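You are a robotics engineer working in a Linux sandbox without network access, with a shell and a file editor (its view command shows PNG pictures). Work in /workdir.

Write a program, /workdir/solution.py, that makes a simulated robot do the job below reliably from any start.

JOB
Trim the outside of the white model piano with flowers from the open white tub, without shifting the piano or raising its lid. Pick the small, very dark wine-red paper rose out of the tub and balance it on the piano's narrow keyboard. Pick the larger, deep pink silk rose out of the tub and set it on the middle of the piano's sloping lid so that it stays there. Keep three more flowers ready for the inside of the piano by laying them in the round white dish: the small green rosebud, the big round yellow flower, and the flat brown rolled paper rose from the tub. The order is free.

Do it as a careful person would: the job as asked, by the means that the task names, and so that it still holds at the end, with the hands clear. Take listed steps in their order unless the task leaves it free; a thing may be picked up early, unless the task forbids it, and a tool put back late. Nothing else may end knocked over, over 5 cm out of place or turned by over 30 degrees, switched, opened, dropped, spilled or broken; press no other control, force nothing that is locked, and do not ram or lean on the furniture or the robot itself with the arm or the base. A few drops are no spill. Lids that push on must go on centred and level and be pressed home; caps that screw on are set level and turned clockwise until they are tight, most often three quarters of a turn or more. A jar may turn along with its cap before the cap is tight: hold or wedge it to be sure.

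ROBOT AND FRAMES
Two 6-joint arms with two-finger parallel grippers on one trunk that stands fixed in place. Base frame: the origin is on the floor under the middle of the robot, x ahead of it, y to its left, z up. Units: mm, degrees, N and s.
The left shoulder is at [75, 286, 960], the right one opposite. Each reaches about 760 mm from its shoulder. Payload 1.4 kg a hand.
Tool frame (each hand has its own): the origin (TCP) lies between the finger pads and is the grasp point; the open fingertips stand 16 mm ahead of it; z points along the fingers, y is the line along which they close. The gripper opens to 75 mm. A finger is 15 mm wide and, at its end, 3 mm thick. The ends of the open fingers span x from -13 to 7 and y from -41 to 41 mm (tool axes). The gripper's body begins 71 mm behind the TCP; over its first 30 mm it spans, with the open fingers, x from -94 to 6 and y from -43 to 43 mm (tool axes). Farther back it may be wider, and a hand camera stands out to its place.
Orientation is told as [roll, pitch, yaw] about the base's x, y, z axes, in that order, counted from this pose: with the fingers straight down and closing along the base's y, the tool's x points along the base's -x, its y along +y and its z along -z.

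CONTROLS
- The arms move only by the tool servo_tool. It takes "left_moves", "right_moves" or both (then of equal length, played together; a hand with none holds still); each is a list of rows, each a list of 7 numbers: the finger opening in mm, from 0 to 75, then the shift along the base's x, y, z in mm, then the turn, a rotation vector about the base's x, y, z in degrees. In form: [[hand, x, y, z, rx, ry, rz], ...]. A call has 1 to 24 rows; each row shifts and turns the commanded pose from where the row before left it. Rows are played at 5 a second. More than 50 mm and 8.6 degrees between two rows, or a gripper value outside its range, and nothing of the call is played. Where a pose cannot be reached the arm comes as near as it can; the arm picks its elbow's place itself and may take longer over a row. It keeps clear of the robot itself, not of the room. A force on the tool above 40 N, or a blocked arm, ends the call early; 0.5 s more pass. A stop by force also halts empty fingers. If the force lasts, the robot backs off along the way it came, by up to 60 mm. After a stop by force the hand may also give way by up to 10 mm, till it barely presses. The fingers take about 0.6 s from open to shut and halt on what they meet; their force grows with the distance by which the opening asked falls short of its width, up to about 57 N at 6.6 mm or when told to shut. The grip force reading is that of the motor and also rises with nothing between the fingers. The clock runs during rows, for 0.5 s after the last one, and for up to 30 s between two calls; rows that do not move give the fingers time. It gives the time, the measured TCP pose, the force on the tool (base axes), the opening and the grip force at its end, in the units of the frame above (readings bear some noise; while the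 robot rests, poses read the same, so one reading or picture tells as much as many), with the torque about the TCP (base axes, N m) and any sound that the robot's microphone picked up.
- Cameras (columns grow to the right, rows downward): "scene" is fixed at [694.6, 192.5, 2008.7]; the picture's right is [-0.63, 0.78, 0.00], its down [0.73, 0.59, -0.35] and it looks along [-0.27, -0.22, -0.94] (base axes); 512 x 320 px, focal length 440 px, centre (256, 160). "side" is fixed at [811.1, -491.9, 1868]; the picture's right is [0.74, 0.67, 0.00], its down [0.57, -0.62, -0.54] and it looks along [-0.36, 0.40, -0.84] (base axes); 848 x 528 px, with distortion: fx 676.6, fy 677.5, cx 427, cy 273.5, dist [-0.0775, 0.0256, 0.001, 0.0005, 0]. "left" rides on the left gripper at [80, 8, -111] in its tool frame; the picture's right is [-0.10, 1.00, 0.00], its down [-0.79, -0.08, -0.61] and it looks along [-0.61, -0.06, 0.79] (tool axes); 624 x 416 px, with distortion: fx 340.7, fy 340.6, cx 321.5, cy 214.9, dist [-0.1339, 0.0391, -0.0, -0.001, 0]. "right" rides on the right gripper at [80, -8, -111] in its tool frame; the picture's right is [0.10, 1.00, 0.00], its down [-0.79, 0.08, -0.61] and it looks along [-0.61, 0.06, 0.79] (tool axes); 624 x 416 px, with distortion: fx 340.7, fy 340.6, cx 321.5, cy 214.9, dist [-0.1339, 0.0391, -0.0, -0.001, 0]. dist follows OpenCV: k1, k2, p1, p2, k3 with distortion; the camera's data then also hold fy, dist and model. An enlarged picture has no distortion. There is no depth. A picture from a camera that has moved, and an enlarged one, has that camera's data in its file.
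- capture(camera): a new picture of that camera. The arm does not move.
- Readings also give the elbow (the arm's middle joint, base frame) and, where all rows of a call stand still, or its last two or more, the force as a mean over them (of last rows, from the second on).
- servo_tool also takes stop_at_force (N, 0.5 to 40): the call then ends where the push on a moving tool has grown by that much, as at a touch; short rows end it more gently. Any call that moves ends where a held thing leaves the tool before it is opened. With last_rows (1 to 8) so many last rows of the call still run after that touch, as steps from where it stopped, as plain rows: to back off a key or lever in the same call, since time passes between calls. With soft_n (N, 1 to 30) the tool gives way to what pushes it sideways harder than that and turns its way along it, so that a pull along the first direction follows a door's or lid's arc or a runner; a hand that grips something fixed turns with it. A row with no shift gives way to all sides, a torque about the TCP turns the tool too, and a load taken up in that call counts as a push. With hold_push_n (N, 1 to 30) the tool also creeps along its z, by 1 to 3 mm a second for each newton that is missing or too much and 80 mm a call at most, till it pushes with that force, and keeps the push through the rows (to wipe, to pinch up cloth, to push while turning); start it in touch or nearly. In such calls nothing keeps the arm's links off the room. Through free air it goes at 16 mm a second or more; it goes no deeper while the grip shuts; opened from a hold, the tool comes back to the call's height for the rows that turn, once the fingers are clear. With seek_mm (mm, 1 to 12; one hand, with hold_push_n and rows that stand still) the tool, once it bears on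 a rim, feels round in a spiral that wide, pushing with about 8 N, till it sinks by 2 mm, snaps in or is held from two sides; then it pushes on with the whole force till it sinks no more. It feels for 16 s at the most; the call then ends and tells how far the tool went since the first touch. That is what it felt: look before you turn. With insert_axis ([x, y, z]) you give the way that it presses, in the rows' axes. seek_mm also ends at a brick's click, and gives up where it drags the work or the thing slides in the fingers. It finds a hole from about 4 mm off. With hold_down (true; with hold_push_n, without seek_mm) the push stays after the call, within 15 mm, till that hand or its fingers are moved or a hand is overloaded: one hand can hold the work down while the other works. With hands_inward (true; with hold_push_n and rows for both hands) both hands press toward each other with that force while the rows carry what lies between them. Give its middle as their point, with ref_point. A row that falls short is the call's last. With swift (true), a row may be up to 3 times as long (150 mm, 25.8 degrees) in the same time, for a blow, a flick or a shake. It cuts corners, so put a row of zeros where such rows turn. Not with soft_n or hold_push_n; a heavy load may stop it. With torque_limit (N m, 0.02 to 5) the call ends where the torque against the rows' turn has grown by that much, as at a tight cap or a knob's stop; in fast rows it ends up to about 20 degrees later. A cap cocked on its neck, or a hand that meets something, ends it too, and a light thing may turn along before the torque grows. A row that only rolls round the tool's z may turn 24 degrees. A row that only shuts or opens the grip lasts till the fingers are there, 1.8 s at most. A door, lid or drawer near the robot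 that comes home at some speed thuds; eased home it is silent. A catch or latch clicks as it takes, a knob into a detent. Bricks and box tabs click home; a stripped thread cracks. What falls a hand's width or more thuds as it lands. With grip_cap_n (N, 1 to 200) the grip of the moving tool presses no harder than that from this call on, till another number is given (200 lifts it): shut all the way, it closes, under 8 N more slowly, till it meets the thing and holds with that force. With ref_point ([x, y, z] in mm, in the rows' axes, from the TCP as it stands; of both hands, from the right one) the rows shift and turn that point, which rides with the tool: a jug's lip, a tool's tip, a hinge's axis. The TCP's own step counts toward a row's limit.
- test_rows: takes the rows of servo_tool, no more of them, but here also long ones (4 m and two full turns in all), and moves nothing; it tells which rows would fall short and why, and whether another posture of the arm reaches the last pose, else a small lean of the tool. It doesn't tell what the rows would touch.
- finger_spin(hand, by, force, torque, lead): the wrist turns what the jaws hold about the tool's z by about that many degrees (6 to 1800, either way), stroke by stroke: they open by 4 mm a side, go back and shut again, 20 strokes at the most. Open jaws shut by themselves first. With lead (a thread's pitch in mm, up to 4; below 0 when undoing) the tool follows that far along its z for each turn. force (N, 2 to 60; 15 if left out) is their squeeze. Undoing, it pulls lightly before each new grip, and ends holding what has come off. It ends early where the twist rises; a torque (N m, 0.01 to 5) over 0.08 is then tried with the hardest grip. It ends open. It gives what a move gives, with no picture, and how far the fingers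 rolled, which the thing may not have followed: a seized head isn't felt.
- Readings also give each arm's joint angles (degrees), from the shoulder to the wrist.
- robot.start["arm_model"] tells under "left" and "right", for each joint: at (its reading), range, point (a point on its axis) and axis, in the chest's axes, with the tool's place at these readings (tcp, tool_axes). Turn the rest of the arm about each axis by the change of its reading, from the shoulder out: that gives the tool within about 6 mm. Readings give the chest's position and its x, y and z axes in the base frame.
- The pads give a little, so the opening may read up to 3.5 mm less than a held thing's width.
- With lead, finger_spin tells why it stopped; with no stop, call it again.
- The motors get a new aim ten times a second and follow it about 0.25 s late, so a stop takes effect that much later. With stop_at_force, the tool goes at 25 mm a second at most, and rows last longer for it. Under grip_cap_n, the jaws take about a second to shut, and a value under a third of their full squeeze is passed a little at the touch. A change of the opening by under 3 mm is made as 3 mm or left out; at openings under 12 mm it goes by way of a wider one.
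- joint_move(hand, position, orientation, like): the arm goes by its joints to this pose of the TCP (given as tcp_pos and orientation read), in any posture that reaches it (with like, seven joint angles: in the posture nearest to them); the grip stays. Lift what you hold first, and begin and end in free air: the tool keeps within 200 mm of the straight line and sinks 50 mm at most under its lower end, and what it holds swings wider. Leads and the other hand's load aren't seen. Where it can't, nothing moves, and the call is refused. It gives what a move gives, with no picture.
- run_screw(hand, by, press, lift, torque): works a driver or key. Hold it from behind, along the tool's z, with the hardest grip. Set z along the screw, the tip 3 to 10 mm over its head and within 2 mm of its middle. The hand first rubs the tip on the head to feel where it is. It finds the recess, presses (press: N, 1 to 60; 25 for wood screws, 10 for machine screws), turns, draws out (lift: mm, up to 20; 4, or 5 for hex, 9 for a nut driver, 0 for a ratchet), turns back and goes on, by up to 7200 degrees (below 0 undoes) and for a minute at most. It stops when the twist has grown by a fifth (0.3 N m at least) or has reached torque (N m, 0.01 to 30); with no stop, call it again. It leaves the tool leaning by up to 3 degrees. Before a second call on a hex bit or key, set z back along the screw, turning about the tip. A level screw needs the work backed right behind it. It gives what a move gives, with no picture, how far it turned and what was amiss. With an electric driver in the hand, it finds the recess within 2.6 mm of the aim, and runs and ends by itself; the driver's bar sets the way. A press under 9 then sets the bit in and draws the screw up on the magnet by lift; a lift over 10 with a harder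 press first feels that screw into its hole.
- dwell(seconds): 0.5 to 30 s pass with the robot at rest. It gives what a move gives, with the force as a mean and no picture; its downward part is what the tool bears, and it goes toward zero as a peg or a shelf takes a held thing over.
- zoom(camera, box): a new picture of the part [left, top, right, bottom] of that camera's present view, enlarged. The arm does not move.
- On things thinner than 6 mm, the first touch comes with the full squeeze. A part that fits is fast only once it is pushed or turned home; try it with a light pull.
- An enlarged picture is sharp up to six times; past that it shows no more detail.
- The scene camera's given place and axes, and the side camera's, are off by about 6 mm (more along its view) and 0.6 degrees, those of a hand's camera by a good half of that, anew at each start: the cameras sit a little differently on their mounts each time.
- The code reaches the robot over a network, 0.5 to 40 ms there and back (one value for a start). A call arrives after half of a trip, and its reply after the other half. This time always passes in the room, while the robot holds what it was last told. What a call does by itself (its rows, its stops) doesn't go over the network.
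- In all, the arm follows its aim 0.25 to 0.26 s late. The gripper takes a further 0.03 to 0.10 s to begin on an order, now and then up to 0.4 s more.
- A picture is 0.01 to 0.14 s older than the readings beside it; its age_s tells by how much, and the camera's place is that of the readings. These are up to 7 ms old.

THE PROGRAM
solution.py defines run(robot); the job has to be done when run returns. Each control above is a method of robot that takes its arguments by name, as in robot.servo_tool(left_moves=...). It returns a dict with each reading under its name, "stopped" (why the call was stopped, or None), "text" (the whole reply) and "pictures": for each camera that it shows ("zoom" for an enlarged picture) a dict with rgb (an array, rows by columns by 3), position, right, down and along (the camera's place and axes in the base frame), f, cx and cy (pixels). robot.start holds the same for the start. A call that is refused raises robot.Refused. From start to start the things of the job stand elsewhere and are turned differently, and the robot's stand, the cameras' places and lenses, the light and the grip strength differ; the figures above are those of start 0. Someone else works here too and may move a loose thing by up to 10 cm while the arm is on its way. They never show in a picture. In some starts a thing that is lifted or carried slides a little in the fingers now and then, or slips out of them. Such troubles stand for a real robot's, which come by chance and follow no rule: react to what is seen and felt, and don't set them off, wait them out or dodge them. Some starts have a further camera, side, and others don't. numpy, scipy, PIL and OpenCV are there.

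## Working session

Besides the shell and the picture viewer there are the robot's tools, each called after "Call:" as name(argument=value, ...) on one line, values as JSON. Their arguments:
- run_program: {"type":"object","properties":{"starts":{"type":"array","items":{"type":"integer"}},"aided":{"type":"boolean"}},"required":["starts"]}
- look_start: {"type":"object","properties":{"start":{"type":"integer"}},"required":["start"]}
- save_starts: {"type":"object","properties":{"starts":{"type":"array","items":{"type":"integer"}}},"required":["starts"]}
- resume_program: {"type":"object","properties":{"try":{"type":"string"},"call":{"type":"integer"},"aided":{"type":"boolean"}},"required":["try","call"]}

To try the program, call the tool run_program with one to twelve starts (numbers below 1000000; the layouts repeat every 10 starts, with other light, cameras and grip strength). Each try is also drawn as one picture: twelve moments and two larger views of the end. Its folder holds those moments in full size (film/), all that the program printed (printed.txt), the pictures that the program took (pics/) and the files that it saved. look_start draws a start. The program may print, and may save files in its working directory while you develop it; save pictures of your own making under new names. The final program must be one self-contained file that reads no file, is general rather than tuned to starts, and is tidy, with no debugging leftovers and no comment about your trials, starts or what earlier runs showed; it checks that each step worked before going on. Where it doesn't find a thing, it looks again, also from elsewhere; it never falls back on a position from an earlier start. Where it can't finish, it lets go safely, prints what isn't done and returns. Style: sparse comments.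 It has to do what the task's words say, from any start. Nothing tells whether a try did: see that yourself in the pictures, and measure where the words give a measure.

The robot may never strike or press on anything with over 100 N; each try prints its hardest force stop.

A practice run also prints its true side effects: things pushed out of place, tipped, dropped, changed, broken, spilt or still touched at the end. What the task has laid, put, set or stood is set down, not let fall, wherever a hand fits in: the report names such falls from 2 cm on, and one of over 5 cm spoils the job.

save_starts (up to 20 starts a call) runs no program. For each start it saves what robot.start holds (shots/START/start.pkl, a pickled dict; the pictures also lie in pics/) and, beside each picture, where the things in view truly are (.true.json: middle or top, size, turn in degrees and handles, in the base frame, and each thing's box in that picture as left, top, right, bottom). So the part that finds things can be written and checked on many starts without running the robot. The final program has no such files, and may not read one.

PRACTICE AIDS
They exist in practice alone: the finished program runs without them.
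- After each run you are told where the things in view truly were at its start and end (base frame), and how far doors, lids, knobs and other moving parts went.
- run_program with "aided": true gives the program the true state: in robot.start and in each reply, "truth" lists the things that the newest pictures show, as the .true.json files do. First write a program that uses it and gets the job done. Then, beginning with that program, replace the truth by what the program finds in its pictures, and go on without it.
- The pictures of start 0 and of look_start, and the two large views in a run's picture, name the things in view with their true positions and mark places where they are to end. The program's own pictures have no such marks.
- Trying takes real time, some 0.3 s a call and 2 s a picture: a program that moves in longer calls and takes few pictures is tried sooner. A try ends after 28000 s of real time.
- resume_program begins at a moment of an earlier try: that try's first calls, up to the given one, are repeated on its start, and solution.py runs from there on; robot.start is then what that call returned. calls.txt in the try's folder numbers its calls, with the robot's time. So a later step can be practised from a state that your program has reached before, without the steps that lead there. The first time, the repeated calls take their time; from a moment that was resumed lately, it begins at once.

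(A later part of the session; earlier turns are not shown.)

View /workdir/v/a.png

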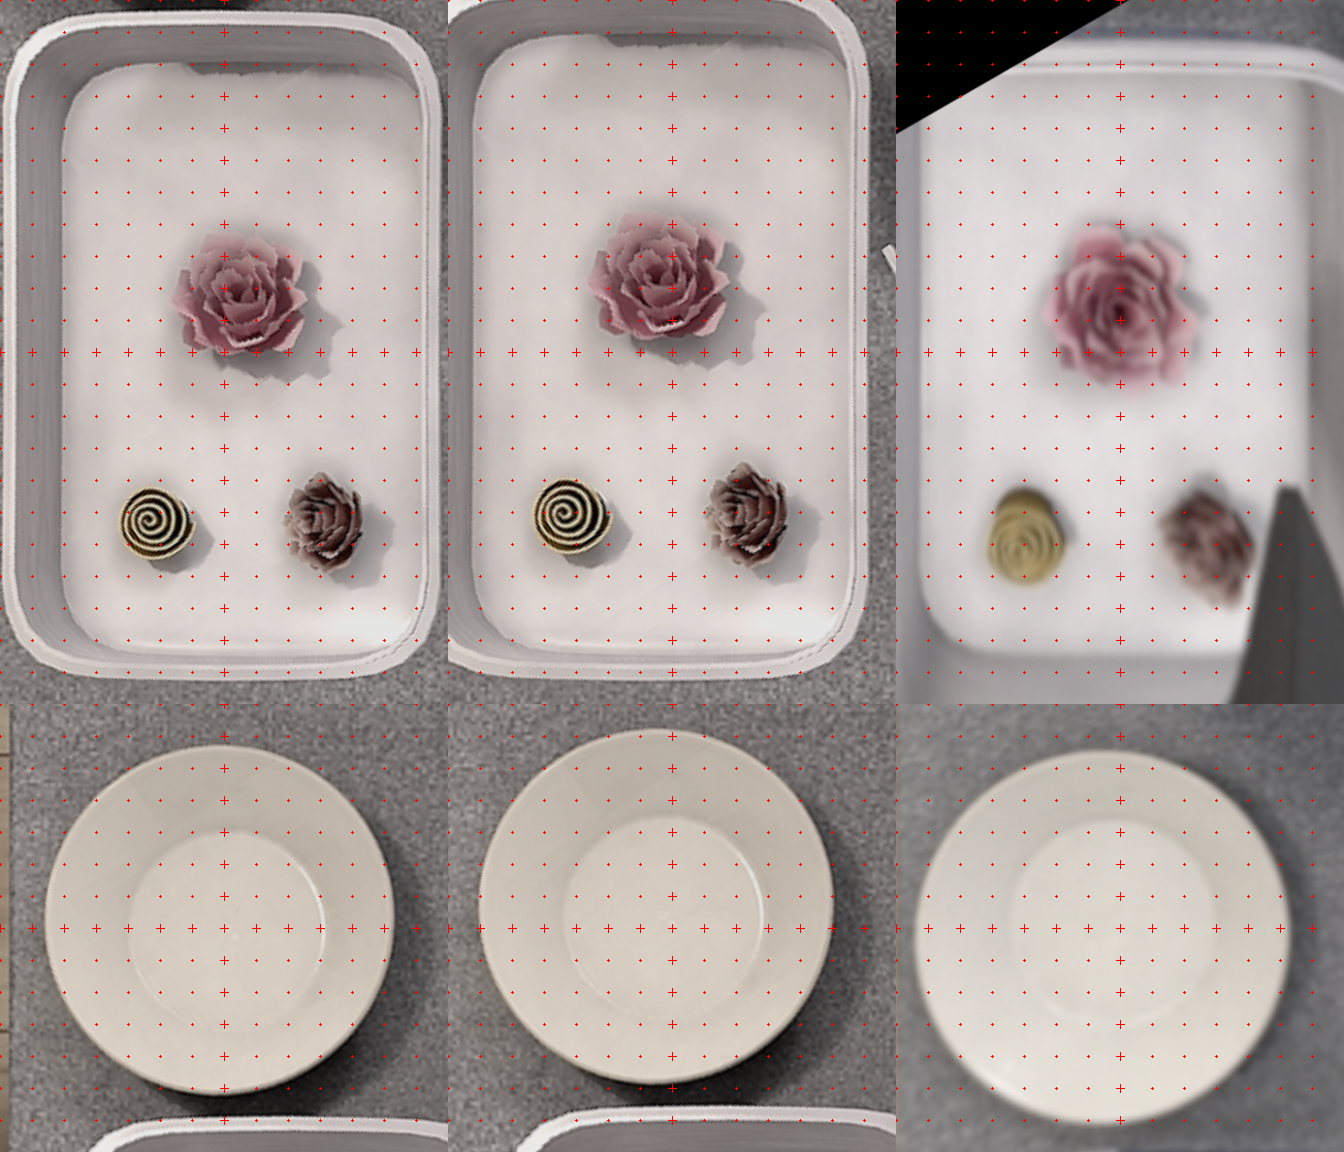

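```bash
cd /workdir && ls && cat build.sh harness.py solution.py && wc -l src/*.py && cat src/10_base.py src/20_chain.py
```

```text
__pycache__
build.sh
cal9.pkl
calfit.py
dat.py
devlib.py
fr.py
fr2.py
harness.py
kin.py
m4.pkl
main.py
meas.py
mont.py
off.py
ortho.py
pics
reg.py
runs
shots
solution.py
src
start0
summ.py
sv.py
t1.py
t10.py
t11.py
t2.py
t3.py
t4.py
t5.py
t6.py
t7.py
t8.py
t9.py
v
w.pkl
cd /workdir; cat src/*.py > main.py
import sys,pickle,time,traceback
import numpy as np
np.set_printoptions(suppress=True,precision=1,linewidth=200)
import main
SHORT={'wine-red paper rose':'wine','pink silk rose':'pink','green rosebud':'green','yellow ranunculus':'yellow','rolled paper rose':'rolled','trinket dish':'dish','flower tub':'tub','model piano':'piano'}
class Spy:
    def __init__(s,robot,out):
        s.r=robot;s.start=robot.start;s.Refused=robot.Refused;s.n=0;s.out=out;s.T={};s.log=[]
    def __getattr__(s,name):
        def f(**k):
            r=getattr(s.r,name)(**k);s.n+=1
            s.log.append((name,k,{a:({c:{x:y for x,y in p.items() if x!='rgb'} for c,p in b.items()} if a=='pictures' else b) for a,b in r.items()}))
            if r.get('stopped'): s.out('STOPPED',r['stopped'])
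            for a in r:
                if 'sound' in a or 'heard' in a: s.out('SOUND',r[a])
            t=r.get('truth') or []
            for x in (t.get('things',[]) if isinstance(t,dict) else t):
                n=SHORT.get(x['name'])
                if n:
                    v=np.r_[x['centre'],x.get('yaw',0),x.get('tilt',0)]
                    if n in s.T and (np.abs(v-s.T[n])>[0.9,0.9,0.9,2,2]).any(): s.out('   true',n,v.round().astype(int))
                    elif n in s.T: continue
                    s.T[n]=v
            return r
        return f
def run(robot):
    f=open('trace.txt','w');t0=time.time()
    def out(*w): print(spy.n,*w,file=f,flush=True)
    spy=Spy(robot,out);main.trace=out
    main.print=lambda *w:(out('PRINT',*w),print(*w))
    try: main.run(spy)
    except Exception: out(traceback.format_exc());raise
    finally:
        out('real',round(time.time()-t0),'cpu',round(time.process_time()))
        pickle.dump((robot.start,spy.log),open('log.pkl','wb'))
import sys; sys.path.insert(0,'/workdir')
from harness import run
  186 src/10_base.py
   42 src/20_chain.py
  171 src/30_calib.py
   97 src/40_arm.py
  144 src/50_bench.py
  122 src/55_sight.py
  116 src/60_plan.py
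  248 src/70_job.py
 1126 total
"""Trims the model piano with two roses and lays three more flowers in the dish.

The hand cameras are located by matching the table's grain against a top view from the scene
camera, which corrects the arms' readings. Units are mm and degrees, in the base frame.
"""
from dataclasses import dataclass, field, replace
from functools import lru_cache
from itertools import product

import cv2
import numpy as np
from scipy.ndimage import distance_transform_edt, map_coordinates
from scipy.optimize import least_squares
from scipy.spatial.transform import Rotation

UP = np.array([0.0, 0.0, 1.0])
FINGERS_DOWN = np.diag([-1.0, 1.0, -1.0])
HANDS = ("right", "left")
FULL_OPENING = 75.0
TABLE_GUESS = 760.0
WORK_AREA = np.array([[150.0, -350.0], [830.0, 430.0]])


class Trouble(Exception):
    """A step did not work."""


def norm(v):
    return np.linalg.norm(v, axis=-1)


def turn(vector):
    return Rotation.from_rotvec(vector, degrees=True).as_matrix()


def turn_vector(matrix):
    return Rotation.from_matrix(matrix).as_rotvec(degrees=True)


def attitude(yaw, tilt=0.0, roll=0.0):
    """Tool axes with the fingertips swung forward by tilt, heading along yaw."""
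    return turn([0, 0, yaw]) @ turn([0, -tilt, 0]) @ turn([roll, 0, 0]) @ FINGERS_DOWN


def lifted(xy, z):
    xy = np.asarray(xy, float)[..., :2]
    return np.concatenate([xy, np.broadcast_to(z, xy.shape[:-1])[..., None]], -1)


def blur(image, sigma):
    return cv2.GaussianBlur(image, (0, 0), sigma)


@dataclass
class Pose:
    p: np.ndarray
    R: np.ndarray

    def __call__(self, points):
        return np.asarray(points, float) @ self.R.T + self.p

    def __matmul__(self, other):
        return Pose(self(other.p), self.R @ other.R)

    def local(self, points):
        return (np.asarray(points, float) - self.p) @ self.R

    def inverse(self):
        return Pose(-self.p @ self.R, self.R.T)

    def shifted(self, shift):
        return Pose(self.p + shift, self.R)

    def moved(self, step):
        return Pose(self.p + step[:3], turn(step[3:]) @ self.R)

    def step_to(self, other):
        return np.r_[other.p - self.p, turn_vector(other.R @ self.R.T)]


@dataclass
class View:
    """A picture without distortion, with the pose of its camera."""
    rgb: np.ndarray
    f: float
    centre: np.ndarray
    pose: Pose

    @staticmethod
    def of(picture):
        axes = Rotation.from_matrix(np.array([picture[k] for k in ("right", "down", "along")]).T)
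        return View(picture["rgb"], picture["f"], np.array([picture["cx"], picture["cy"]]) - 0.5,
                    Pose(np.array(picture["position"], float), axes.as_matrix()))

    @property
    def size(self):
        return np.array(self.rgb.shape[1::-1])

    def project(self, points):
        q = self.pose.local(points)
        return self.f * q[..., :2] / np.maximum(q[..., 2:], 1.0) + self.centre

    def sees(self, points, margin=0):
        uv = self.project(points)
        return ((uv >= margin) & (uv <= self.size - 1 - margin)).all(-1)

    def rays(self, uv):
        return lifted((np.asarray(uv) - self.centre) / self.f, 1.0) @ self.pose.R.T

    def hit(self, uv, z):
        rays = self.rays(uv)
        return self.pose.p + rays * ((z - self.pose.p[2]) / np.minimum(rays[..., 2:], -1e-3))

    def scale(self, point):
        """Pixels per mm at a point."""
        return self.f / self.pose.local(point)[..., 2]

    def top_view(self, grid, z, image=None):
        """The picture laid on the level z, and where that is valid."""
        image = self.rgb if image is None else image
        lens = np.array([[self.f, 0, self.centre[0]], [0, self.f, self.centre[1]], [0, 0, 1]])
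        plane = np.c_[[0, grid.cell, 0], [grid.cell, 0, 0], lifted(grid.origin, z) - self.pose.p]
        warp = lens @ self.pose.R.T @ plane
        how = dict(dsize=grid.shape[::-1], flags=cv2.INTER_LINEAR | cv2.WARP_INVERSE_MAP)
        valid = cv2.warpPerspective(np.full(image.shape[:2], 255, np.uint8), warp, **how) == 255
        rows, cols = np.ogrid[:grid.shape[0], :grid.shape[1]]
        valid &= warp[2, 0] * cols + warp[2, 1] * rows + warp[2, 2] > 0
        return cv2.warpPerspective(image, warp, **how), valid


@dataclass
class Grid:
    """A raster on a level: rows run along x, columns along y."""
    origin: np.ndarray
    shape: tuple
    cell: float

    @staticmethod
    def over(low, high, cell):
        low = np.asarray(low, float)
        return Grid(low, tuple(int(n) for n in np.ceil((high - low) / cell)), cell)

    def index(self, points):
        return (np.asarray(points)[..., :2] - self.origin) / self.cell

    def point(self, index):
        return self.origin + np.asarray(index) * self.cell

    def points(self):
        return self.point(np.moveaxis(np.indices(self.shape), 0, -1))

    def fill(self, outline):
        mask = np.zeros(self.shape, np.uint8)
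        cv2.fillPoly(mask, [np.int32(self.index(outline)[:, ::-1] * 16)], 1, shift=4)
        return mask


def sample(image, uv):
    return map_coordinates(image, [uv[..., 1], uv[..., 0]], order=1, mode="nearest")


def spread(corners, spacing):
    """Evenly spaced points along a polyline."""
    corners = np.asarray(corners, float)
    run = np.r_[0, np.cumsum(norm(np.diff(corners, axis=0)))]
    return np.stack([np.interp(np.arange(0, run[-1], spacing), run, c) for c in corners.T], -1)


def contrast(image, uv, offset):
    """How much brighter the picture is on one side of a chain of pixels than on the other."""
    along = np.gradient(uv, axis=-2)
    across = along[..., ::-1] * [1, -1] * offset / norm(along)[..., None]
    return sample(image, uv + across) - sample(image, uv - across)


def best_of(score, middle, reach, step):
    """Maximises a score, which takes rows of parameters, on a grid and then on finer ones."""
    middle, reach, step = (np.array(v, float) for v in (middle, reach, step))
    for _ in range(6):
        axes = [np.arange(-n, n + 1) * s for n, s in zip(np.round(reach / step), step)]
        tries = middle + np.stack(np.meshgrid(*axes), -1).reshape(-1, len(axes))
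        scores = np.concatenate([score(part) for part in np.array_split(tries, len(tries) // 500 + 1)])
        middle, reach, step = tries[scores.argmax()], np.minimum(reach, step), step / 2
    return middle, scores.max()


class Chain:
    """Kinematics of one arm, in terms of its readings."""
    JOINTS = [0, 1, 3, 4, 5, 6]

    def __init__(self, start, hand):
        model = {k: np.array(v) for k, v in start["arm_model"][hand].items()}
        chest = Pose(np.array(start["chest position"]), np.array(start["chest axes"]).T)
        self.rest, self.limits = model["at"][self.JOINTS], model["range"][self.JOINTS]
        self.points = chest(model["point"][self.JOINTS])
        axes = model["axis"][self.JOINTS] @ chest.R.T
        self.axes = axes / norm(axes)[:, None]
        self.tool = chest @ Pose(model["tcp"], Rotation.from_matrix(model["tool_axes"].T).as_matrix())

    def forward(self, q):
        """The tool's pose, its change per degree of each joint, and each joint's lever for gravity."""
        shift, rotation, axes, points = np.zeros(3), np.eye(3), [], []
        for axis, point, step in zip(self.axes, self.points, turn(self.axes * (q - self.rest)[:, None])):
            axes.append(rotation @ axis)
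            points.append(rotation @ point + shift)
            rotation = rotation @ step
            shift = points[-1] - rotation @ point
        tool, axes, points = Pose(shift, rotation) @ self.tool, np.array(axes), np.array(points)
        jacobian = np.vstack([np.radians(np.cross(axes, tool.p - points)).T, axes.T])
        return tool, jacobian, np.cross(axes, points[-1] - points)[:, 2] / 300

    def solve(self, pose, q=None):
        """Joint angles for a pose, regardless of their limits; None if it is too far."""
        q = np.array(self.rest if q is None else q, float)
        for _ in range(25):
            tool, jacobian, _ = self.forward(q)
            miss = tool.step_to(pose)
            if norm(miss) < 0.02:
                return q
            step = np.linalg.solve(jacobian.T @ jacobian + 1e-4 * np.eye(6), jacobian.T @ miss)
            q += step * min(1.0, 25 / np.abs(step).max())
            q[2] = max(q[2], 0.0)
        return None

    def leeway(self, q):
        return -np.inf if q is None else min((q - self.limits[:, 0]).min(), (self.limits[:, 1] - q).min())
```

```bash
cd /workdir && cat src/30_calib.py src/40_arm.py
```

```text
def grain(image, valid):
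    """The fine pattern of a top view, freed from light and shade."""
    weight = valid.astype(np.float32)
    level = np.log(image.astype(np.float32).mean(2) + 8) * weight
    fine, coarse = (blur(level, s) / (blur(weight, s) + 1e-6) for s in (1.0, 3.3))
    detail = (fine - coarse) * weight
    return detail / (np.sqrt(blur(detail ** 2, 4)) + 0.003)


class TableMap:
    """The table's grain as the scene camera shows it."""
    PATCH = 16

    def __init__(self, view, z):
        self.grid, self.z, self.view = Grid.over(*WORK_AREA, 0.6), z, view
        self.grain = grain(*view.top_view(self.grid, z))

    def window(self, points, margin=0):
        index = self.grid.index(points)
        low = np.clip(np.floor(index.min(0)) - margin, 0, self.grid.shape).astype(int)
        high = np.clip(np.ceil(index.max(0)) + margin, 0, self.grid.shape).astype(int)
        return np.s_[low[0]:high[0], low[1]:high[1]], Grid(self.grid.point(low), tuple(high - low), self.grid.cell)

    def pairs(self, view, search):
        """Spots of the table where a view shows them, and where the map has them."""
        half, reach = self.PATCH, int(search / self.grid.cell)
        spots = view.hit(np.mgrid[0.03:0.98:26j, 0.04:0.8:17j].reshape(2, -1).T * view.size, self.z)
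        index = np.unique(np.round(self.grid.index(spots[footprint(view, spots) < 2.8]) / 12) * 12, axis=0)
        index = index[((index > half + reach) & (index < np.array(self.grid.shape) - half - reach)).all(1)]
        pairs = []
        if len(index):
            window, part = self.window(self.grid.point(index), half + 2)
            image, valid = view.top_view(part, self.z)
            pattern = grain(image, valid)
        for i, j in index.astype(int):
            a, b = i - window[0].start, j - window[1].start
            patch = np.s_[a - half:a + half, b - half:b + half]
            if not valid[patch].all():
                continue
            around = self.grain[i - half - reach:i + half + reach, j - half - reach:j + half + reach]
            score = cv2.matchTemplate(around, pattern[patch], cv2.TM_CCOEFF_NORMED)
            _, best, _, (v, u) = cv2.minMaxLoc(score)
            if best > 0.42 and 0 < min(u, v) and max(u, v) < 2 * reach:
                ridge = (score > 0.7 * best).sum() > 40
                fine = peak_offset(*score[u - 1:u + 2, v]), peak_offset(*score[u, v - 1:v + 2])
                if not ridge:
                    pairs.append([[i, j], [i + u - reach + fine[0], j + v - reach + fine[1]]])
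        return lifted(self.grid.point(np.reshape(pairs, (-1, 2, 2))), self.z).swapaxes(0, 1)

    def match(self, view, search):
        """Pixels of a view and the scene camera's pixels of the same spots on the table."""
        for radius in (search, 3):
            seen, mapped = self.pairs(view, radius)
            if len(seen) < 10:
                return None
            _, agree = cv2.findHomography(seen[:, :2].copy(), mapped[:, :2].copy(), cv2.RANSAC, 0.6 + radius / 40)
            if agree is None or agree.sum() < 10:
                return None
            pixels, mapped = view.project(seen[agree.ravel() > 0]), mapped[agree.ravel() > 0]

            def misses(step):
                moved = replace(view, pose=view.pose.moved(step))
                return np.r_[(moved.hit(pixels, self.z) - mapped)[:, :2].ravel(), step / [30, 30, 30, 5, 5, 5]]

            fit = least_squares(misses, np.zeros(6), loss="soft_l1", f_scale=0.4)
            view = replace(view, pose=view.pose.moved(fit.x))
        good = norm(fit.fun[:-6].reshape(-1, 2)) < 0.9
        return (pixels[good], self.view.project(mapped[good])) if good.sum() >= 10 else None


def footprint(view, points):
    """Length on the table that one pixel covers at these points."""
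    return norm(points - view.pose.p) ** 2 / np.abs(view.pose.p[2] - points[..., 2]) / view.f


def peak_offset(before, peak, after):
    return 0.5 * (before - after) / np.minimum(before - 2 * peak + after, -1e-9)


class Calibration:
    """Kalman filter for the scene camera's error, the table's height and the errors of the arms.

    An arm's share: joint offsets, sag, its base's pose, the camera's twist, and passing play.
    """
    ROOM = np.array([7, 7, 10, 0.6, 0.6, 0.6, 40])
    ARM = np.array([0.4, 0.5, 0.5, 2.5, 2.5, 2.5, 0.4, 0.4, 1.2, 2.0, 2.0, 2.0, 0.2, 0.2,
                    0.35, 0.35, 0.35, 0.8, 0.8, 0.5, 0.12, 0.12, 0.15])

    def __init__(self, table):
        self.state = np.zeros(7 + 2 * len(self.ARM))
        self.cover = np.diag(np.r_[self.ROOM, self.ARM, self.ARM] ** 2)
        self.guess, self.last, self.free = table, {}, np.arange(7)

    @property
    def table(self):
        return self.guess + self.state[6]

    def share(self, hand):
        return 7 + len(self.ARM) * HANDS.index(hand) + np.arange(len(self.ARM))

    def fading(self, hand, tool):
        step = self.last.get(hand, tool).step_to(tool)
        return np.exp(-(norm(step[:3]) + 3 * norm(step[3:])) / 150)

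    def effects(self, chain, q):
        tool, jacobian, lever = chain.forward(q)
        base_tilt = np.vstack([np.radians(np.cross(np.eye(3)[:2], tool.p - chain.points[0])).T, np.eye(3, 2)])
        return np.hstack([jacobian, (jacobian * lever)[:, 1:4], np.eye(6, 3), base_tilt,
                          np.vstack([np.zeros((3, 3)), tool.R]), np.eye(6)])

    def error(self, hand, chain, q, tool):
        """The step from the tool's read pose to its true one."""
        share = self.state[self.share(hand)]
        share[-6:] *= self.fading(hand, tool)
        return self.effects(chain, q) @ share

    def scene(self, view):
        return replace(view, pose=view.pose.moved(self.state[:6]))

    def update(self, hand, chain, q, tool, view, scene_view, pixels, scene_pixels):
        """Takes in matched pixels; the view's pose is that of its camera in the tool's frame."""
        play, keep = self.share(hand)[-6:], np.ones(len(self.state))
        keep[play] = self.fading(hand, tool)
        state, cover = self.state * keep, self.cover * np.outer(keep, keep)
        cover[play, play] += (1 - keep[play] ** 2 + 0.05) * self.ARM[-6:] ** 2
        link = np.zeros((13, len(state)))
        link[:6, self.share(hand)], link[6 + self.free, self.free] = self.effects(chain, q), 1
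        link = link[:6 + len(self.free)]
        prior, scatter = link @ state, link @ cover @ link.T
        whiten = np.linalg.inv(np.linalg.cholesky(scatter))

        def misses(x):
            room = np.r_[x[6:], state[len(self.free):7]]
            seen = replace(view, pose=tool.moved(x[:6]) @ view.pose)
            spots = seen.hit(pixels, self.guess + room[6])
            mapped = replace(scene_view, pose=scene_view.pose.moved(room[:6])).hit(scene_pixels, self.guess + room[6])
            noise = 0.15 + 0.2 * footprint(seen, spots)
            return np.r_[whiten @ (x - prior), ((spots - mapped)[:, :2] / noise[:, None]).ravel()]

        fit = least_squares(misses, prior, method="lm")
        if np.sqrt(np.mean(fit.fun[len(prior):] ** 2)) > 1.5 or norm(fit.fun[:len(prior)]) > 9:
            return False
        gain = cover @ link.T @ np.linalg.inv(scatter)
        self.state = state + gain @ (fit.x - prior)
        self.cover = cover - gain @ (scatter - np.linalg.inv(fit.jac.T @ fit.jac)) @ gain.T
        self.last[hand] = tool
        return True

    def fix_room(self):
        """From here on the scene camera and the table define the frame."""
        room = self.cover[:, :7]
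        self.cover = self.cover - room @ np.linalg.solve(room[:7], room.T)
        self.free = np.arange(0)


def mount_error(views):
    """How far a hand camera sits from its told place, judged by the outline of the open fingers."""
    view, image = views[0], blur(np.mean([v.rgb.mean(2) for v in views], 0), 0.8)
    edge = spread([[5, 45.2, -8], [5, 40.8, 16], [5, 38.1, 16], [-6, 37.7, 15], [-28, 38.2, -10]], 1.0)

    def score(shifts):
        shifts = (shifts @ view.pose.R.T)[:, None]
        return np.mean([np.tanh(-side * contrast(image, view.project(edge * [1, side, 1] - shifts), 1.0) / 25)
                        for side in (-1, 1)], axis=(0, 2))

    shift, fit = best_of(score, [0, 0, 0], [12, 12, 15], [1, 1, 3])
    if fit < 0.6:
        raise Trouble("a hand camera does not show its fingers")
    return view.pose.R @ shift


def between(start, end, stride=25.0):
    """Poses on the straight way, at most stride apart."""
    step = start.step_to(end)
    count = int(np.ceil(max(norm(step[:3]) / stride, norm(step[3:]) / 4.5, 1)))
    return [start.moved(step * (k + 1) / count) for k in range(count)]


class Arm:
    """One arm, moved in true poses: its readings are corrected and its commands lead the friction."""
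    FRICTION = np.array([0.2, 0.72, 0.5, 0.48, 0.32, 0.2])

    def __init__(self, robot, hand, calibration):
        self.robot, self.hand, self.calibration = robot, hand, calibration
        self.chain = Chain(robot.start, hand)
        self.q, self.opening, self.heading = self.chain.rest, FULL_OPENING, np.zeros(6)
        self.lead = np.outer([-1, 1], self.FRICTION)
        self.note(robot.start)
        self.command = self.read
        self.mount = self.told_mount = self.read.inverse() @ View.of(robot.start["pictures"][hand]).pose

    def note(self, reply):
        axes = Rotation.from_euler("xyz", reply[self.hand + "_orientation"], degrees=True).as_matrix()
        self.note_pose(Pose(np.array(reply[self.hand + "_tcp_pos"], float), axes @ FINGERS_DOWN))
        self.width = reply[self.hand + "_opening"]

    def note_pose(self, read):
        self.read, self.q = read, self.chain.solve(read, self.q)

    @property
    def pose(self):
        return self.read.moved(self.calibration.error(self.hand, self.chain, self.q, self.read))

    def joints(self, pose, q=None):
        """The joint readings at which the tool truly has this pose; None if it is too far."""
        q, read = self.q if q is None else q, pose
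        for _ in range(2):
            read = pose.moved(-self.calibration.error(self.hand, self.chain, q, read))
            q = self.chain.solve(read, q)
            if q is None:
                break
        return q

    def reaches(self, pose, leeway=3.0):
        return self.chain.leeway(self.joints(pose)) > leeway

    def play(self, rows, **options):
        for first in range(0, len(rows), 24):
            reply = self.robot.servo_tool(**{self.hand + "_moves": rows[first:first + 24]}, **options)
            self.note(reply)
            if reply["stopped"] or any("out of reach" in key for key in reply):
                self.command = self.read
                raise Trouble(f"the {self.hand} arm was stopped: {reply['stopped'] or 'out of reach'}")

    def follow(self, poses):
        q, command, rows, heading = self.q, self.command, [], self.heading
        for pose in poses:
            goal = self.joints(pose, q)
            if self.chain.leeway(goal) < 0:
                raise Trouble(f"the {self.hand} arm cannot reach {pose.p.round()}")
            heading = np.clip((goal - q) / 0.08, -1, 1)
            aim = goal + self.lead.mean(0) + heading * (self.lead[1] - self.lead[0]) / 2
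            aim = self.chain.forward(np.clip(aim, *(self.chain.limits + [0.3, -0.3]).T))[0]
            rows.append([float(self.opening), *command.step_to(aim).tolist()])
            q, command = goal, aim
        self.command, self.heading = command, heading
        self.play(rows + [[float(self.opening)] + [0.0] * 6] * 2)
        pushed = np.abs(heading) == 1
        side = (heading[pushed] > 0).astype(int)
        self.lead[side, pushed] += 0.6 * np.clip(q - self.q, -0.5, 0.5)[pushed]
        self.lead = np.clip(self.lead, np.outer([-1, 1], self.FRICTION) - 1, np.outer([-1, 1], self.FRICTION) + 1)

    def go(self, *poses, stride=25.0):
        self.follow([step for a, b in zip((self.pose, *poses), poses) for step in between(a, b, stride)])

    def settle(self, pose, within=0.8, tries=8):
        for _ in range(tries):
            if norm(self.pose.p - pose.p) < within:
                break
            self.go(pose, stride=4.0)

    def set_opening(self, opening, **options):
        self.opening = opening
        self.play([[float(opening)] + [0.0] * 6] * 3, **options)

    def picture(self, box=None):
        """A picture of the hand's camera, with the camera's pose in the tool's frame."""
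        view = zoom(self.robot, self.hand, box)
        self.note_pose(view.pose @ self.told_mount.inverse())
        return replace(view, pose=self.mount)


def zoom(robot, camera, box=None):
    if box is None:
        box = [0, 0, *robot.start["pictures"][camera]["rgb"].shape[1::-1]]
    return View.of(robot.zoom(camera=camera, box=[int(b) for b in box])["pictures"]["zoom"])
```

```bash
cd /workdir && cat src/50_bench.py src/55_sight.py
```

```text
@dataclass(frozen=True)
class Kind:
    name: str
    hue: float
    radius: float
    height: float
    bite: float  # how far behind the fingertips its middle is held


PINK = Kind("pink silk rose", 15, 21.5, 30, 9)
WINE = Kind("wine-red paper rose", 34, 14.5, 23, 5)
YELLOW = Kind("yellow flower", 77, 21.5, 29, 7)
GREEN = Kind("green rosebud", 89, 13, 26, 6)
ROLLED = Kind("rolled paper rose", 76, 12, 15, 2)
KINDS = (YELLOW, PINK, WINE, GREEN, ROLLED)


@dataclass
class Flower:
    kind: Kind
    middle: np.ndarray
    ellipse: np.ndarray

    def half_width(self, direction):
        direction = direction[..., :2] / (norm(direction[..., :2])[..., None] + 1e-9)
        return np.sqrt(np.einsum("...i,ij,...j", direction, self.ellipse, direction))

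    def distance(self, points):
        offset = points - self.middle
        return prism(norm(offset[..., :2]) - self.half_width(offset), offset[..., 2] - self.kind.height / 2)


def prism(side, top):
    """Distance from an upright body, given those from its side and from its top."""
    return np.hypot(np.maximum(side, 0), np.maximum(top, 0)) + np.minimum(np.maximum(side, top), 0)


def box_side(points, middle, half, radius=0.0):
    x, y = np.moveaxis(np.abs(points[..., :2] - middle) - half + radius, -1, 0)
    return prism(x, y) - radius


def rounded_box(half, radius):
    angles = np.radians([90 * quarter + a for quarter in range(4) for a in range(0, 91, 15)])
    corners = np.repeat([[1, 1], [-1, 1], [-1, -1], [1, -1]], 7, axis=0) * (np.array(half) - radius)
    points = corners + radius * np.c_[np.cos(angles), np.sin(angles)]
    return spread(np.vstack([points, points[:1]]), 2.0)


class Piano:
    """Frame: x along the keys to the lid's high side, y from the wall behind the keys to the tail."""
    name, YAWS = "piano", 360
    KEYS, SLOPE = 61.0, 11.9
    LID = np.array([(-80.3, -4), (-73, -4), (-71, 0), (63, 0), (65, -4), (69.3, -4), (69.3, 40), (68, 48), (64, 55),
                    (55, 61), (43, 69), (36, 77), (32.5, 85), (31.5, 95), (31.5, 155), (30, 167), (26, 180),
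                    (20, 190), (10, 200), (0, 204.5), (-12, 207), (-25, 208), (-40, 206.5), (-52, 203.5),
                    (-62, 198), (-70, 191), (-76, 182), (-79, 172), (-80.3, 160), (-80.3, -4)])
    BLACK_KEYS = [-71.2 + 6.78 * k for k in range(1, 21) if k % 7 in (1, 2, 4, 5, 6)]

    def __init__(self):
        edge = spread(self.LID, 2.0)
        self.outline = lifted(edge, self.lid_height(edge))
        self.grid = Grid.over([-200, -150], np.array([200, 330]), 1.0)
        inside = self.grid.fill(self.LID)
        self.side = distance_transform_edt(1 - inside) - distance_transform_edt(inside)

    def lid_height(self, points):
        return 113 + (np.clip(points[..., 0], -80, 70) + 21.7) * np.tan(np.radians(self.SLOPE))

    def lid_side(self, points):
        return sample(self.side, self.grid.index(points)[..., ::-1])

    def ground(self, points):
        keys = np.where(box_side(points, [0, -12], [76, 13.5]) < 0, self.KEYS, 0)
        return np.where(self.lid_side(points) < 0, self.lid_height(points), keys)

    def distance(self, points):
        z = points[..., 2]
        over_lid = z - self.lid_height(points)
        return np.min([prism(self.lid_side(points), over_lid),
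                       prism(box_side(points, [0, -12], [76, 13.5]), z - self.KEYS),
                       prism(box_side(np.abs(points) * [1, -1, 1], [74.5, -12], [2, 16]), z - 85)
                       + 99 * (points[..., 1] > 4),
                       prism(box_side(points, [44, 38], [27, 36]), over_lid - 4),
                       prism(box_side(points, [2, 178], [21, 29]), over_lid - 4),
                       *(prism(box_side(points, [-73, y], [23, 13]), over_lid - 5) for y in (41, 133))], axis=0)


class Tub:
    name, YAWS = "tub", 180
    FLOOR, RIM, HALF = 3.0, 58.0, np.array([104.0, 68.0])
    outline = lifted(rounded_box(HALF, 28), RIM)

    def side(self, points):
        return box_side(points, [0, 0], self.HALF, 28)

    def ground(self, points):
        return np.where(self.side(points) < 0, self.FLOOR, 0)

    def distance(self, points):
        side, z = self.side(points), points[..., 2]
        wall = np.maximum(side, -side - np.interp(z, [0, self.RIM], [8.5, 5]))
        return np.minimum(prism(wall, z - self.RIM), prism(side, z - self.FLOOR))


class Dish:
    name, YAWS = "dish", 1
    FLOOR, RIM, FLAT, RADIUS = 4.5, 24.0, 32.0, 55.0
    outline = lifted(rounded_box([RADIUS, RADIUS], RADIUS - 0.01), RIM)

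    def ground(self, points):
        return np.interp(norm(points[..., :2]), [self.FLAT, self.RADIUS], [self.FLOOR, self.RIM], right=0)

    def distance(self, points):
        out, z = norm(points[..., :2]), points[..., 2]
        slope = np.arctan2(self.RIM - self.FLOOR, self.RADIUS - self.FLAT)
        wall = (z - self.FLOOR) * np.cos(slope) - (out - self.FLAT) * np.sin(slope)
        return np.maximum(np.minimum(z - self.FLOOR, wall), prism(out - self.RADIUS, z - self.RIM))


PIANO, TUB, DISH = Piano(), Tub(), Dish()


class Bench:
    """What is known to stand on the table."""

    def __init__(self, table):
        self.table, self.places, self.flowers = table, {}, {}

    def ground(self, points):
        heights = [thing.ground(pose.local(points)) for thing, pose in self.places.items()]
        return self.table + np.max([np.zeros(points.shape[:-1]), *heights], axis=0)

    def distance(self, points, without=None):
        return np.min([points[..., 2] - self.table,
                       *(thing.distance(pose.local(points)) for thing, pose in self.places.items()),
                       *(flower.distance(points) for kind, flower in self.flowers.items() if kind != without)], axis=0)

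    def resting(self, view, pixel, height):
        """The point on a line of sight that lies that high above its ground."""
        line = view.hit(pixel, self.table + height + np.arange(135, -0.01, -0.5)[:, None])
        return line[np.argmax(line[:, 2] - height < self.ground(line) + 0.26)]


def brightness(rgb, sigma):
    return np.log(blur(rgb.astype(np.float32).mean(2), sigma) + 8)


def chroma(rgb, valid, sigma=1.2):
    """Redness and yellowness, relative to the mostly neutral surroundings."""
    r, g, b = np.moveaxis(np.log(blur(rgb.astype(np.float32), sigma) + 6), -1, 0)
    tint = np.dstack([r - g, (r + g) / 2 - b])
    return (tint - np.median(tint[valid], axis=0)) * valid[..., None]


def placed(points, tries):
    """Points of a thing for each row of x, y, z and yaw."""
    cos, sin = np.cos(np.radians(tries[:, 3:])), np.sin(np.radians(tries[:, 3:]))
    x, y, z = points.T
    return np.stack([cos * x - sin * y, sin * x + cos * y, z + 0 * cos], -1) + tries[:, None, :3]


def stance(pose):
    return np.r_[pose.p, np.degrees(np.arctan2(pose.R[1, 0], pose.R[0, 0]))]


def standing(row):
    return Pose(row[:3], turn([0, 0, row[3]]))


def fit_outline(view, thing, near, reach=5.0):
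    """A light thing's pose near a guess, and how much of its outline shows."""
    scale = view.scale(near.p)
    level = brightness(view.rgb, max(0.7 * scale, 0.8))

    def score(tries):
        edge = view.project(placed(thing.outline, tries))
        return np.tanh(contrast(level, edge, max(scale, 1.0)) / 0.12).mean(1)

    row, fit = best_of(score, stance(near), [reach, reach, 0, 3 * (thing.YAWS > 1)], [1.25, 1.25, 1, 0.75])
    return standing(row), fit


def search_outline(view, thing, table):
    """Likely poses of a light thing anywhere in the work area."""
    grid = Grid.over(*WORK_AREA + [[-80], [80]], 2.0)
    image, valid = view.top_view(grid, table + thing.outline[:, 2].mean(), blur(view.rgb, 1.0))
    slope = np.dstack(np.gradient(brightness(image, 1.3))) * cv2.erode(np.uint8(valid), np.ones((9, 9)))[..., None]
    slope = np.float32(slope / (norm(slope)[..., None] + 0.03))
    middle, found = thing.outline[:, :2].mean(0), []
    half = int(norm(thing.outline[:, :2] - middle).max() / grid.cell) + 2
    for yaw in range(0, thing.YAWS, 3):
        rotation = turn([0, 0, yaw])[:2, :2]
        edge = (thing.outline[:, :2] - middle) @ rotation.T
        stencil = np.zeros((2 * half + 1, 2 * half + 1, 2), np.float32)
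        np.add.at(stencil, tuple(np.int32(np.round(edge / grid.cell) + half).T), np.gradient(edge, axis=0)[:, ::-1] * [-1, 1])
        score = cv2.matchTemplate(slope, stencil, cv2.TM_CCORR)
        spot = np.unravel_index(score.argmax(), score.shape)
        found.append((score.max(), *(grid.point(np.add(spot, half)) - rotation @ middle), table, yaw))
    return [standing(np.array(row[1:])) for row in sorted(found, reverse=True)[:2]]


def fit_keys(view, near):
    """The piano's pose from its black keys, and how well they show."""
    scale = view.scale(near([0, -8, Piano.KEYS]))
    level = brightness(view.rgb, 0.3 * scale)
    pairs = [[(x + side * 0.9, y), (x + side * 2.6, y)] for x in Piano.BLACK_KEYS for side in (-1, 1) for y in (-4, -7, -10)]
    pairs += [[(x + dx, -11.4), (x + dx, -14.6)] for x in Piano.BLACK_KEYS for dx in (-0.9, -0.3, 0.3, 0.9)]
    black, white = lifted(pairs, Piano.KEYS - 0.3).swapaxes(0, 1)
    sight = view.pose.p - near([0, -8, Piano.KEYS])
    axes = np.array([[*near.R[:, 0], 0], [*near.R[:, 1], 0], [*sight / sight[2], 0], [0, 0, 0, 1]])

    def score(tries):
        rows = stance(near) + tries @ axes
        step = sample(level, view.project(placed(white, rows))) - sample(level, view.project(placed(black, rows)))
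        return np.tanh(step / 0.7).mean(1)

    row, fit = best_of(score, np.zeros(4), [5, 7, 3, 1.5], [0.7, 1, 1, 0.75])
    return standing(stance(near) + row @ axes), fit


def facing(view, point):
    """A frame at the point whose z points at the camera."""
    z = (view.pose.p - point) / norm(view.pose.p - point)
    y = np.cross(z, view.pose.R[:, 1])
    y /= norm(y)
    return Pose(np.asarray(point, float), np.c_[np.cross(y, z), y, z])


def find_blob(view, kind, near, reach, taken=()):
    """Points that cover a flower's silhouette, on the plane through near that faces the camera."""
    frame = facing(view, near)
    extent = reach + 2.2 * kind.radius
    grid = Grid.over([-extent, -extent], np.array([extent, extent]), 0.6 if reach < 50 else 1.0)
    image, valid = replace(view, pose=frame.inverse() @ view.pose).top_view(grid, 0)
    if not valid.any():
        return None
    tint, hue = chroma(image, valid, 0.7 / grid.cell), np.radians(kind.hue)
    along, across = tint @ [np.cos(hue), np.sin(hue)], tint @ [-np.sin(hue), np.cos(hue)]
    member = np.float32(np.clip((along - 0.08) / 0.12, 0, 1) * (np.abs(across) < 0.02 + 0.3 * along))
    spots = grid.points()
    for other in taken:
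        sight = frame.local(other.middle) - frame.local(view.pose.p)
        spot = sight[:2] * norm(view.pose.p - near) / -sight[2]
        member[norm(spots - spot) < other.kind.radius] = 0
    size = kind.radius / grid.cell
    ring = norm(np.moveaxis(np.mgrid[-int(1.6 * size):int(1.6 * size) + 1, -int(1.6 * size):int(1.6 * size) + 1], 0, -1)) / size
    core, rim = ring < 0.8, (ring > 1.2) & (ring < 1.6)
    score = cv2.filter2D(member, -1, np.float32(core / core.sum() - 1.3 * rim / rim.sum())) * (norm(spots) <= reach)
    for _ in range(6):
        peak = np.unravel_index(score.argmax(), score.shape)
        if score[peak] < 0.4:
            break
        away = norm(spots - spots[peak]) / kind.radius
        score[away < 1] = 0
        mean = np.array([along[away < 0.7].mean(), across[away < 0.7].mean()])
        if mean[0] < 0.17 or abs(np.degrees(np.arctan2(mean[1], mean[0]))) > 7:
            continue
        mask = cv2.morphologyEx(np.uint8((member > 0.5) & (away < 1.45)), cv2.MORPH_OPEN, np.ones((3, 3)))
        outlines = cv2.findContours(cv2.morphologyEx(mask, cv2.MORPH_CLOSE, np.ones((5, 5))), cv2.RETR_EXTERNAL, cv2.CHAIN_APPROX_NONE)[0]
        if outlines:
            mask = cv2.fillConvexPoly(np.zeros_like(mask), cv2.convexHull(max(outlines, key=cv2.contourArea)), 1)
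            return frame(lifted(spots[mask > 0], 0.0))
    return None
```

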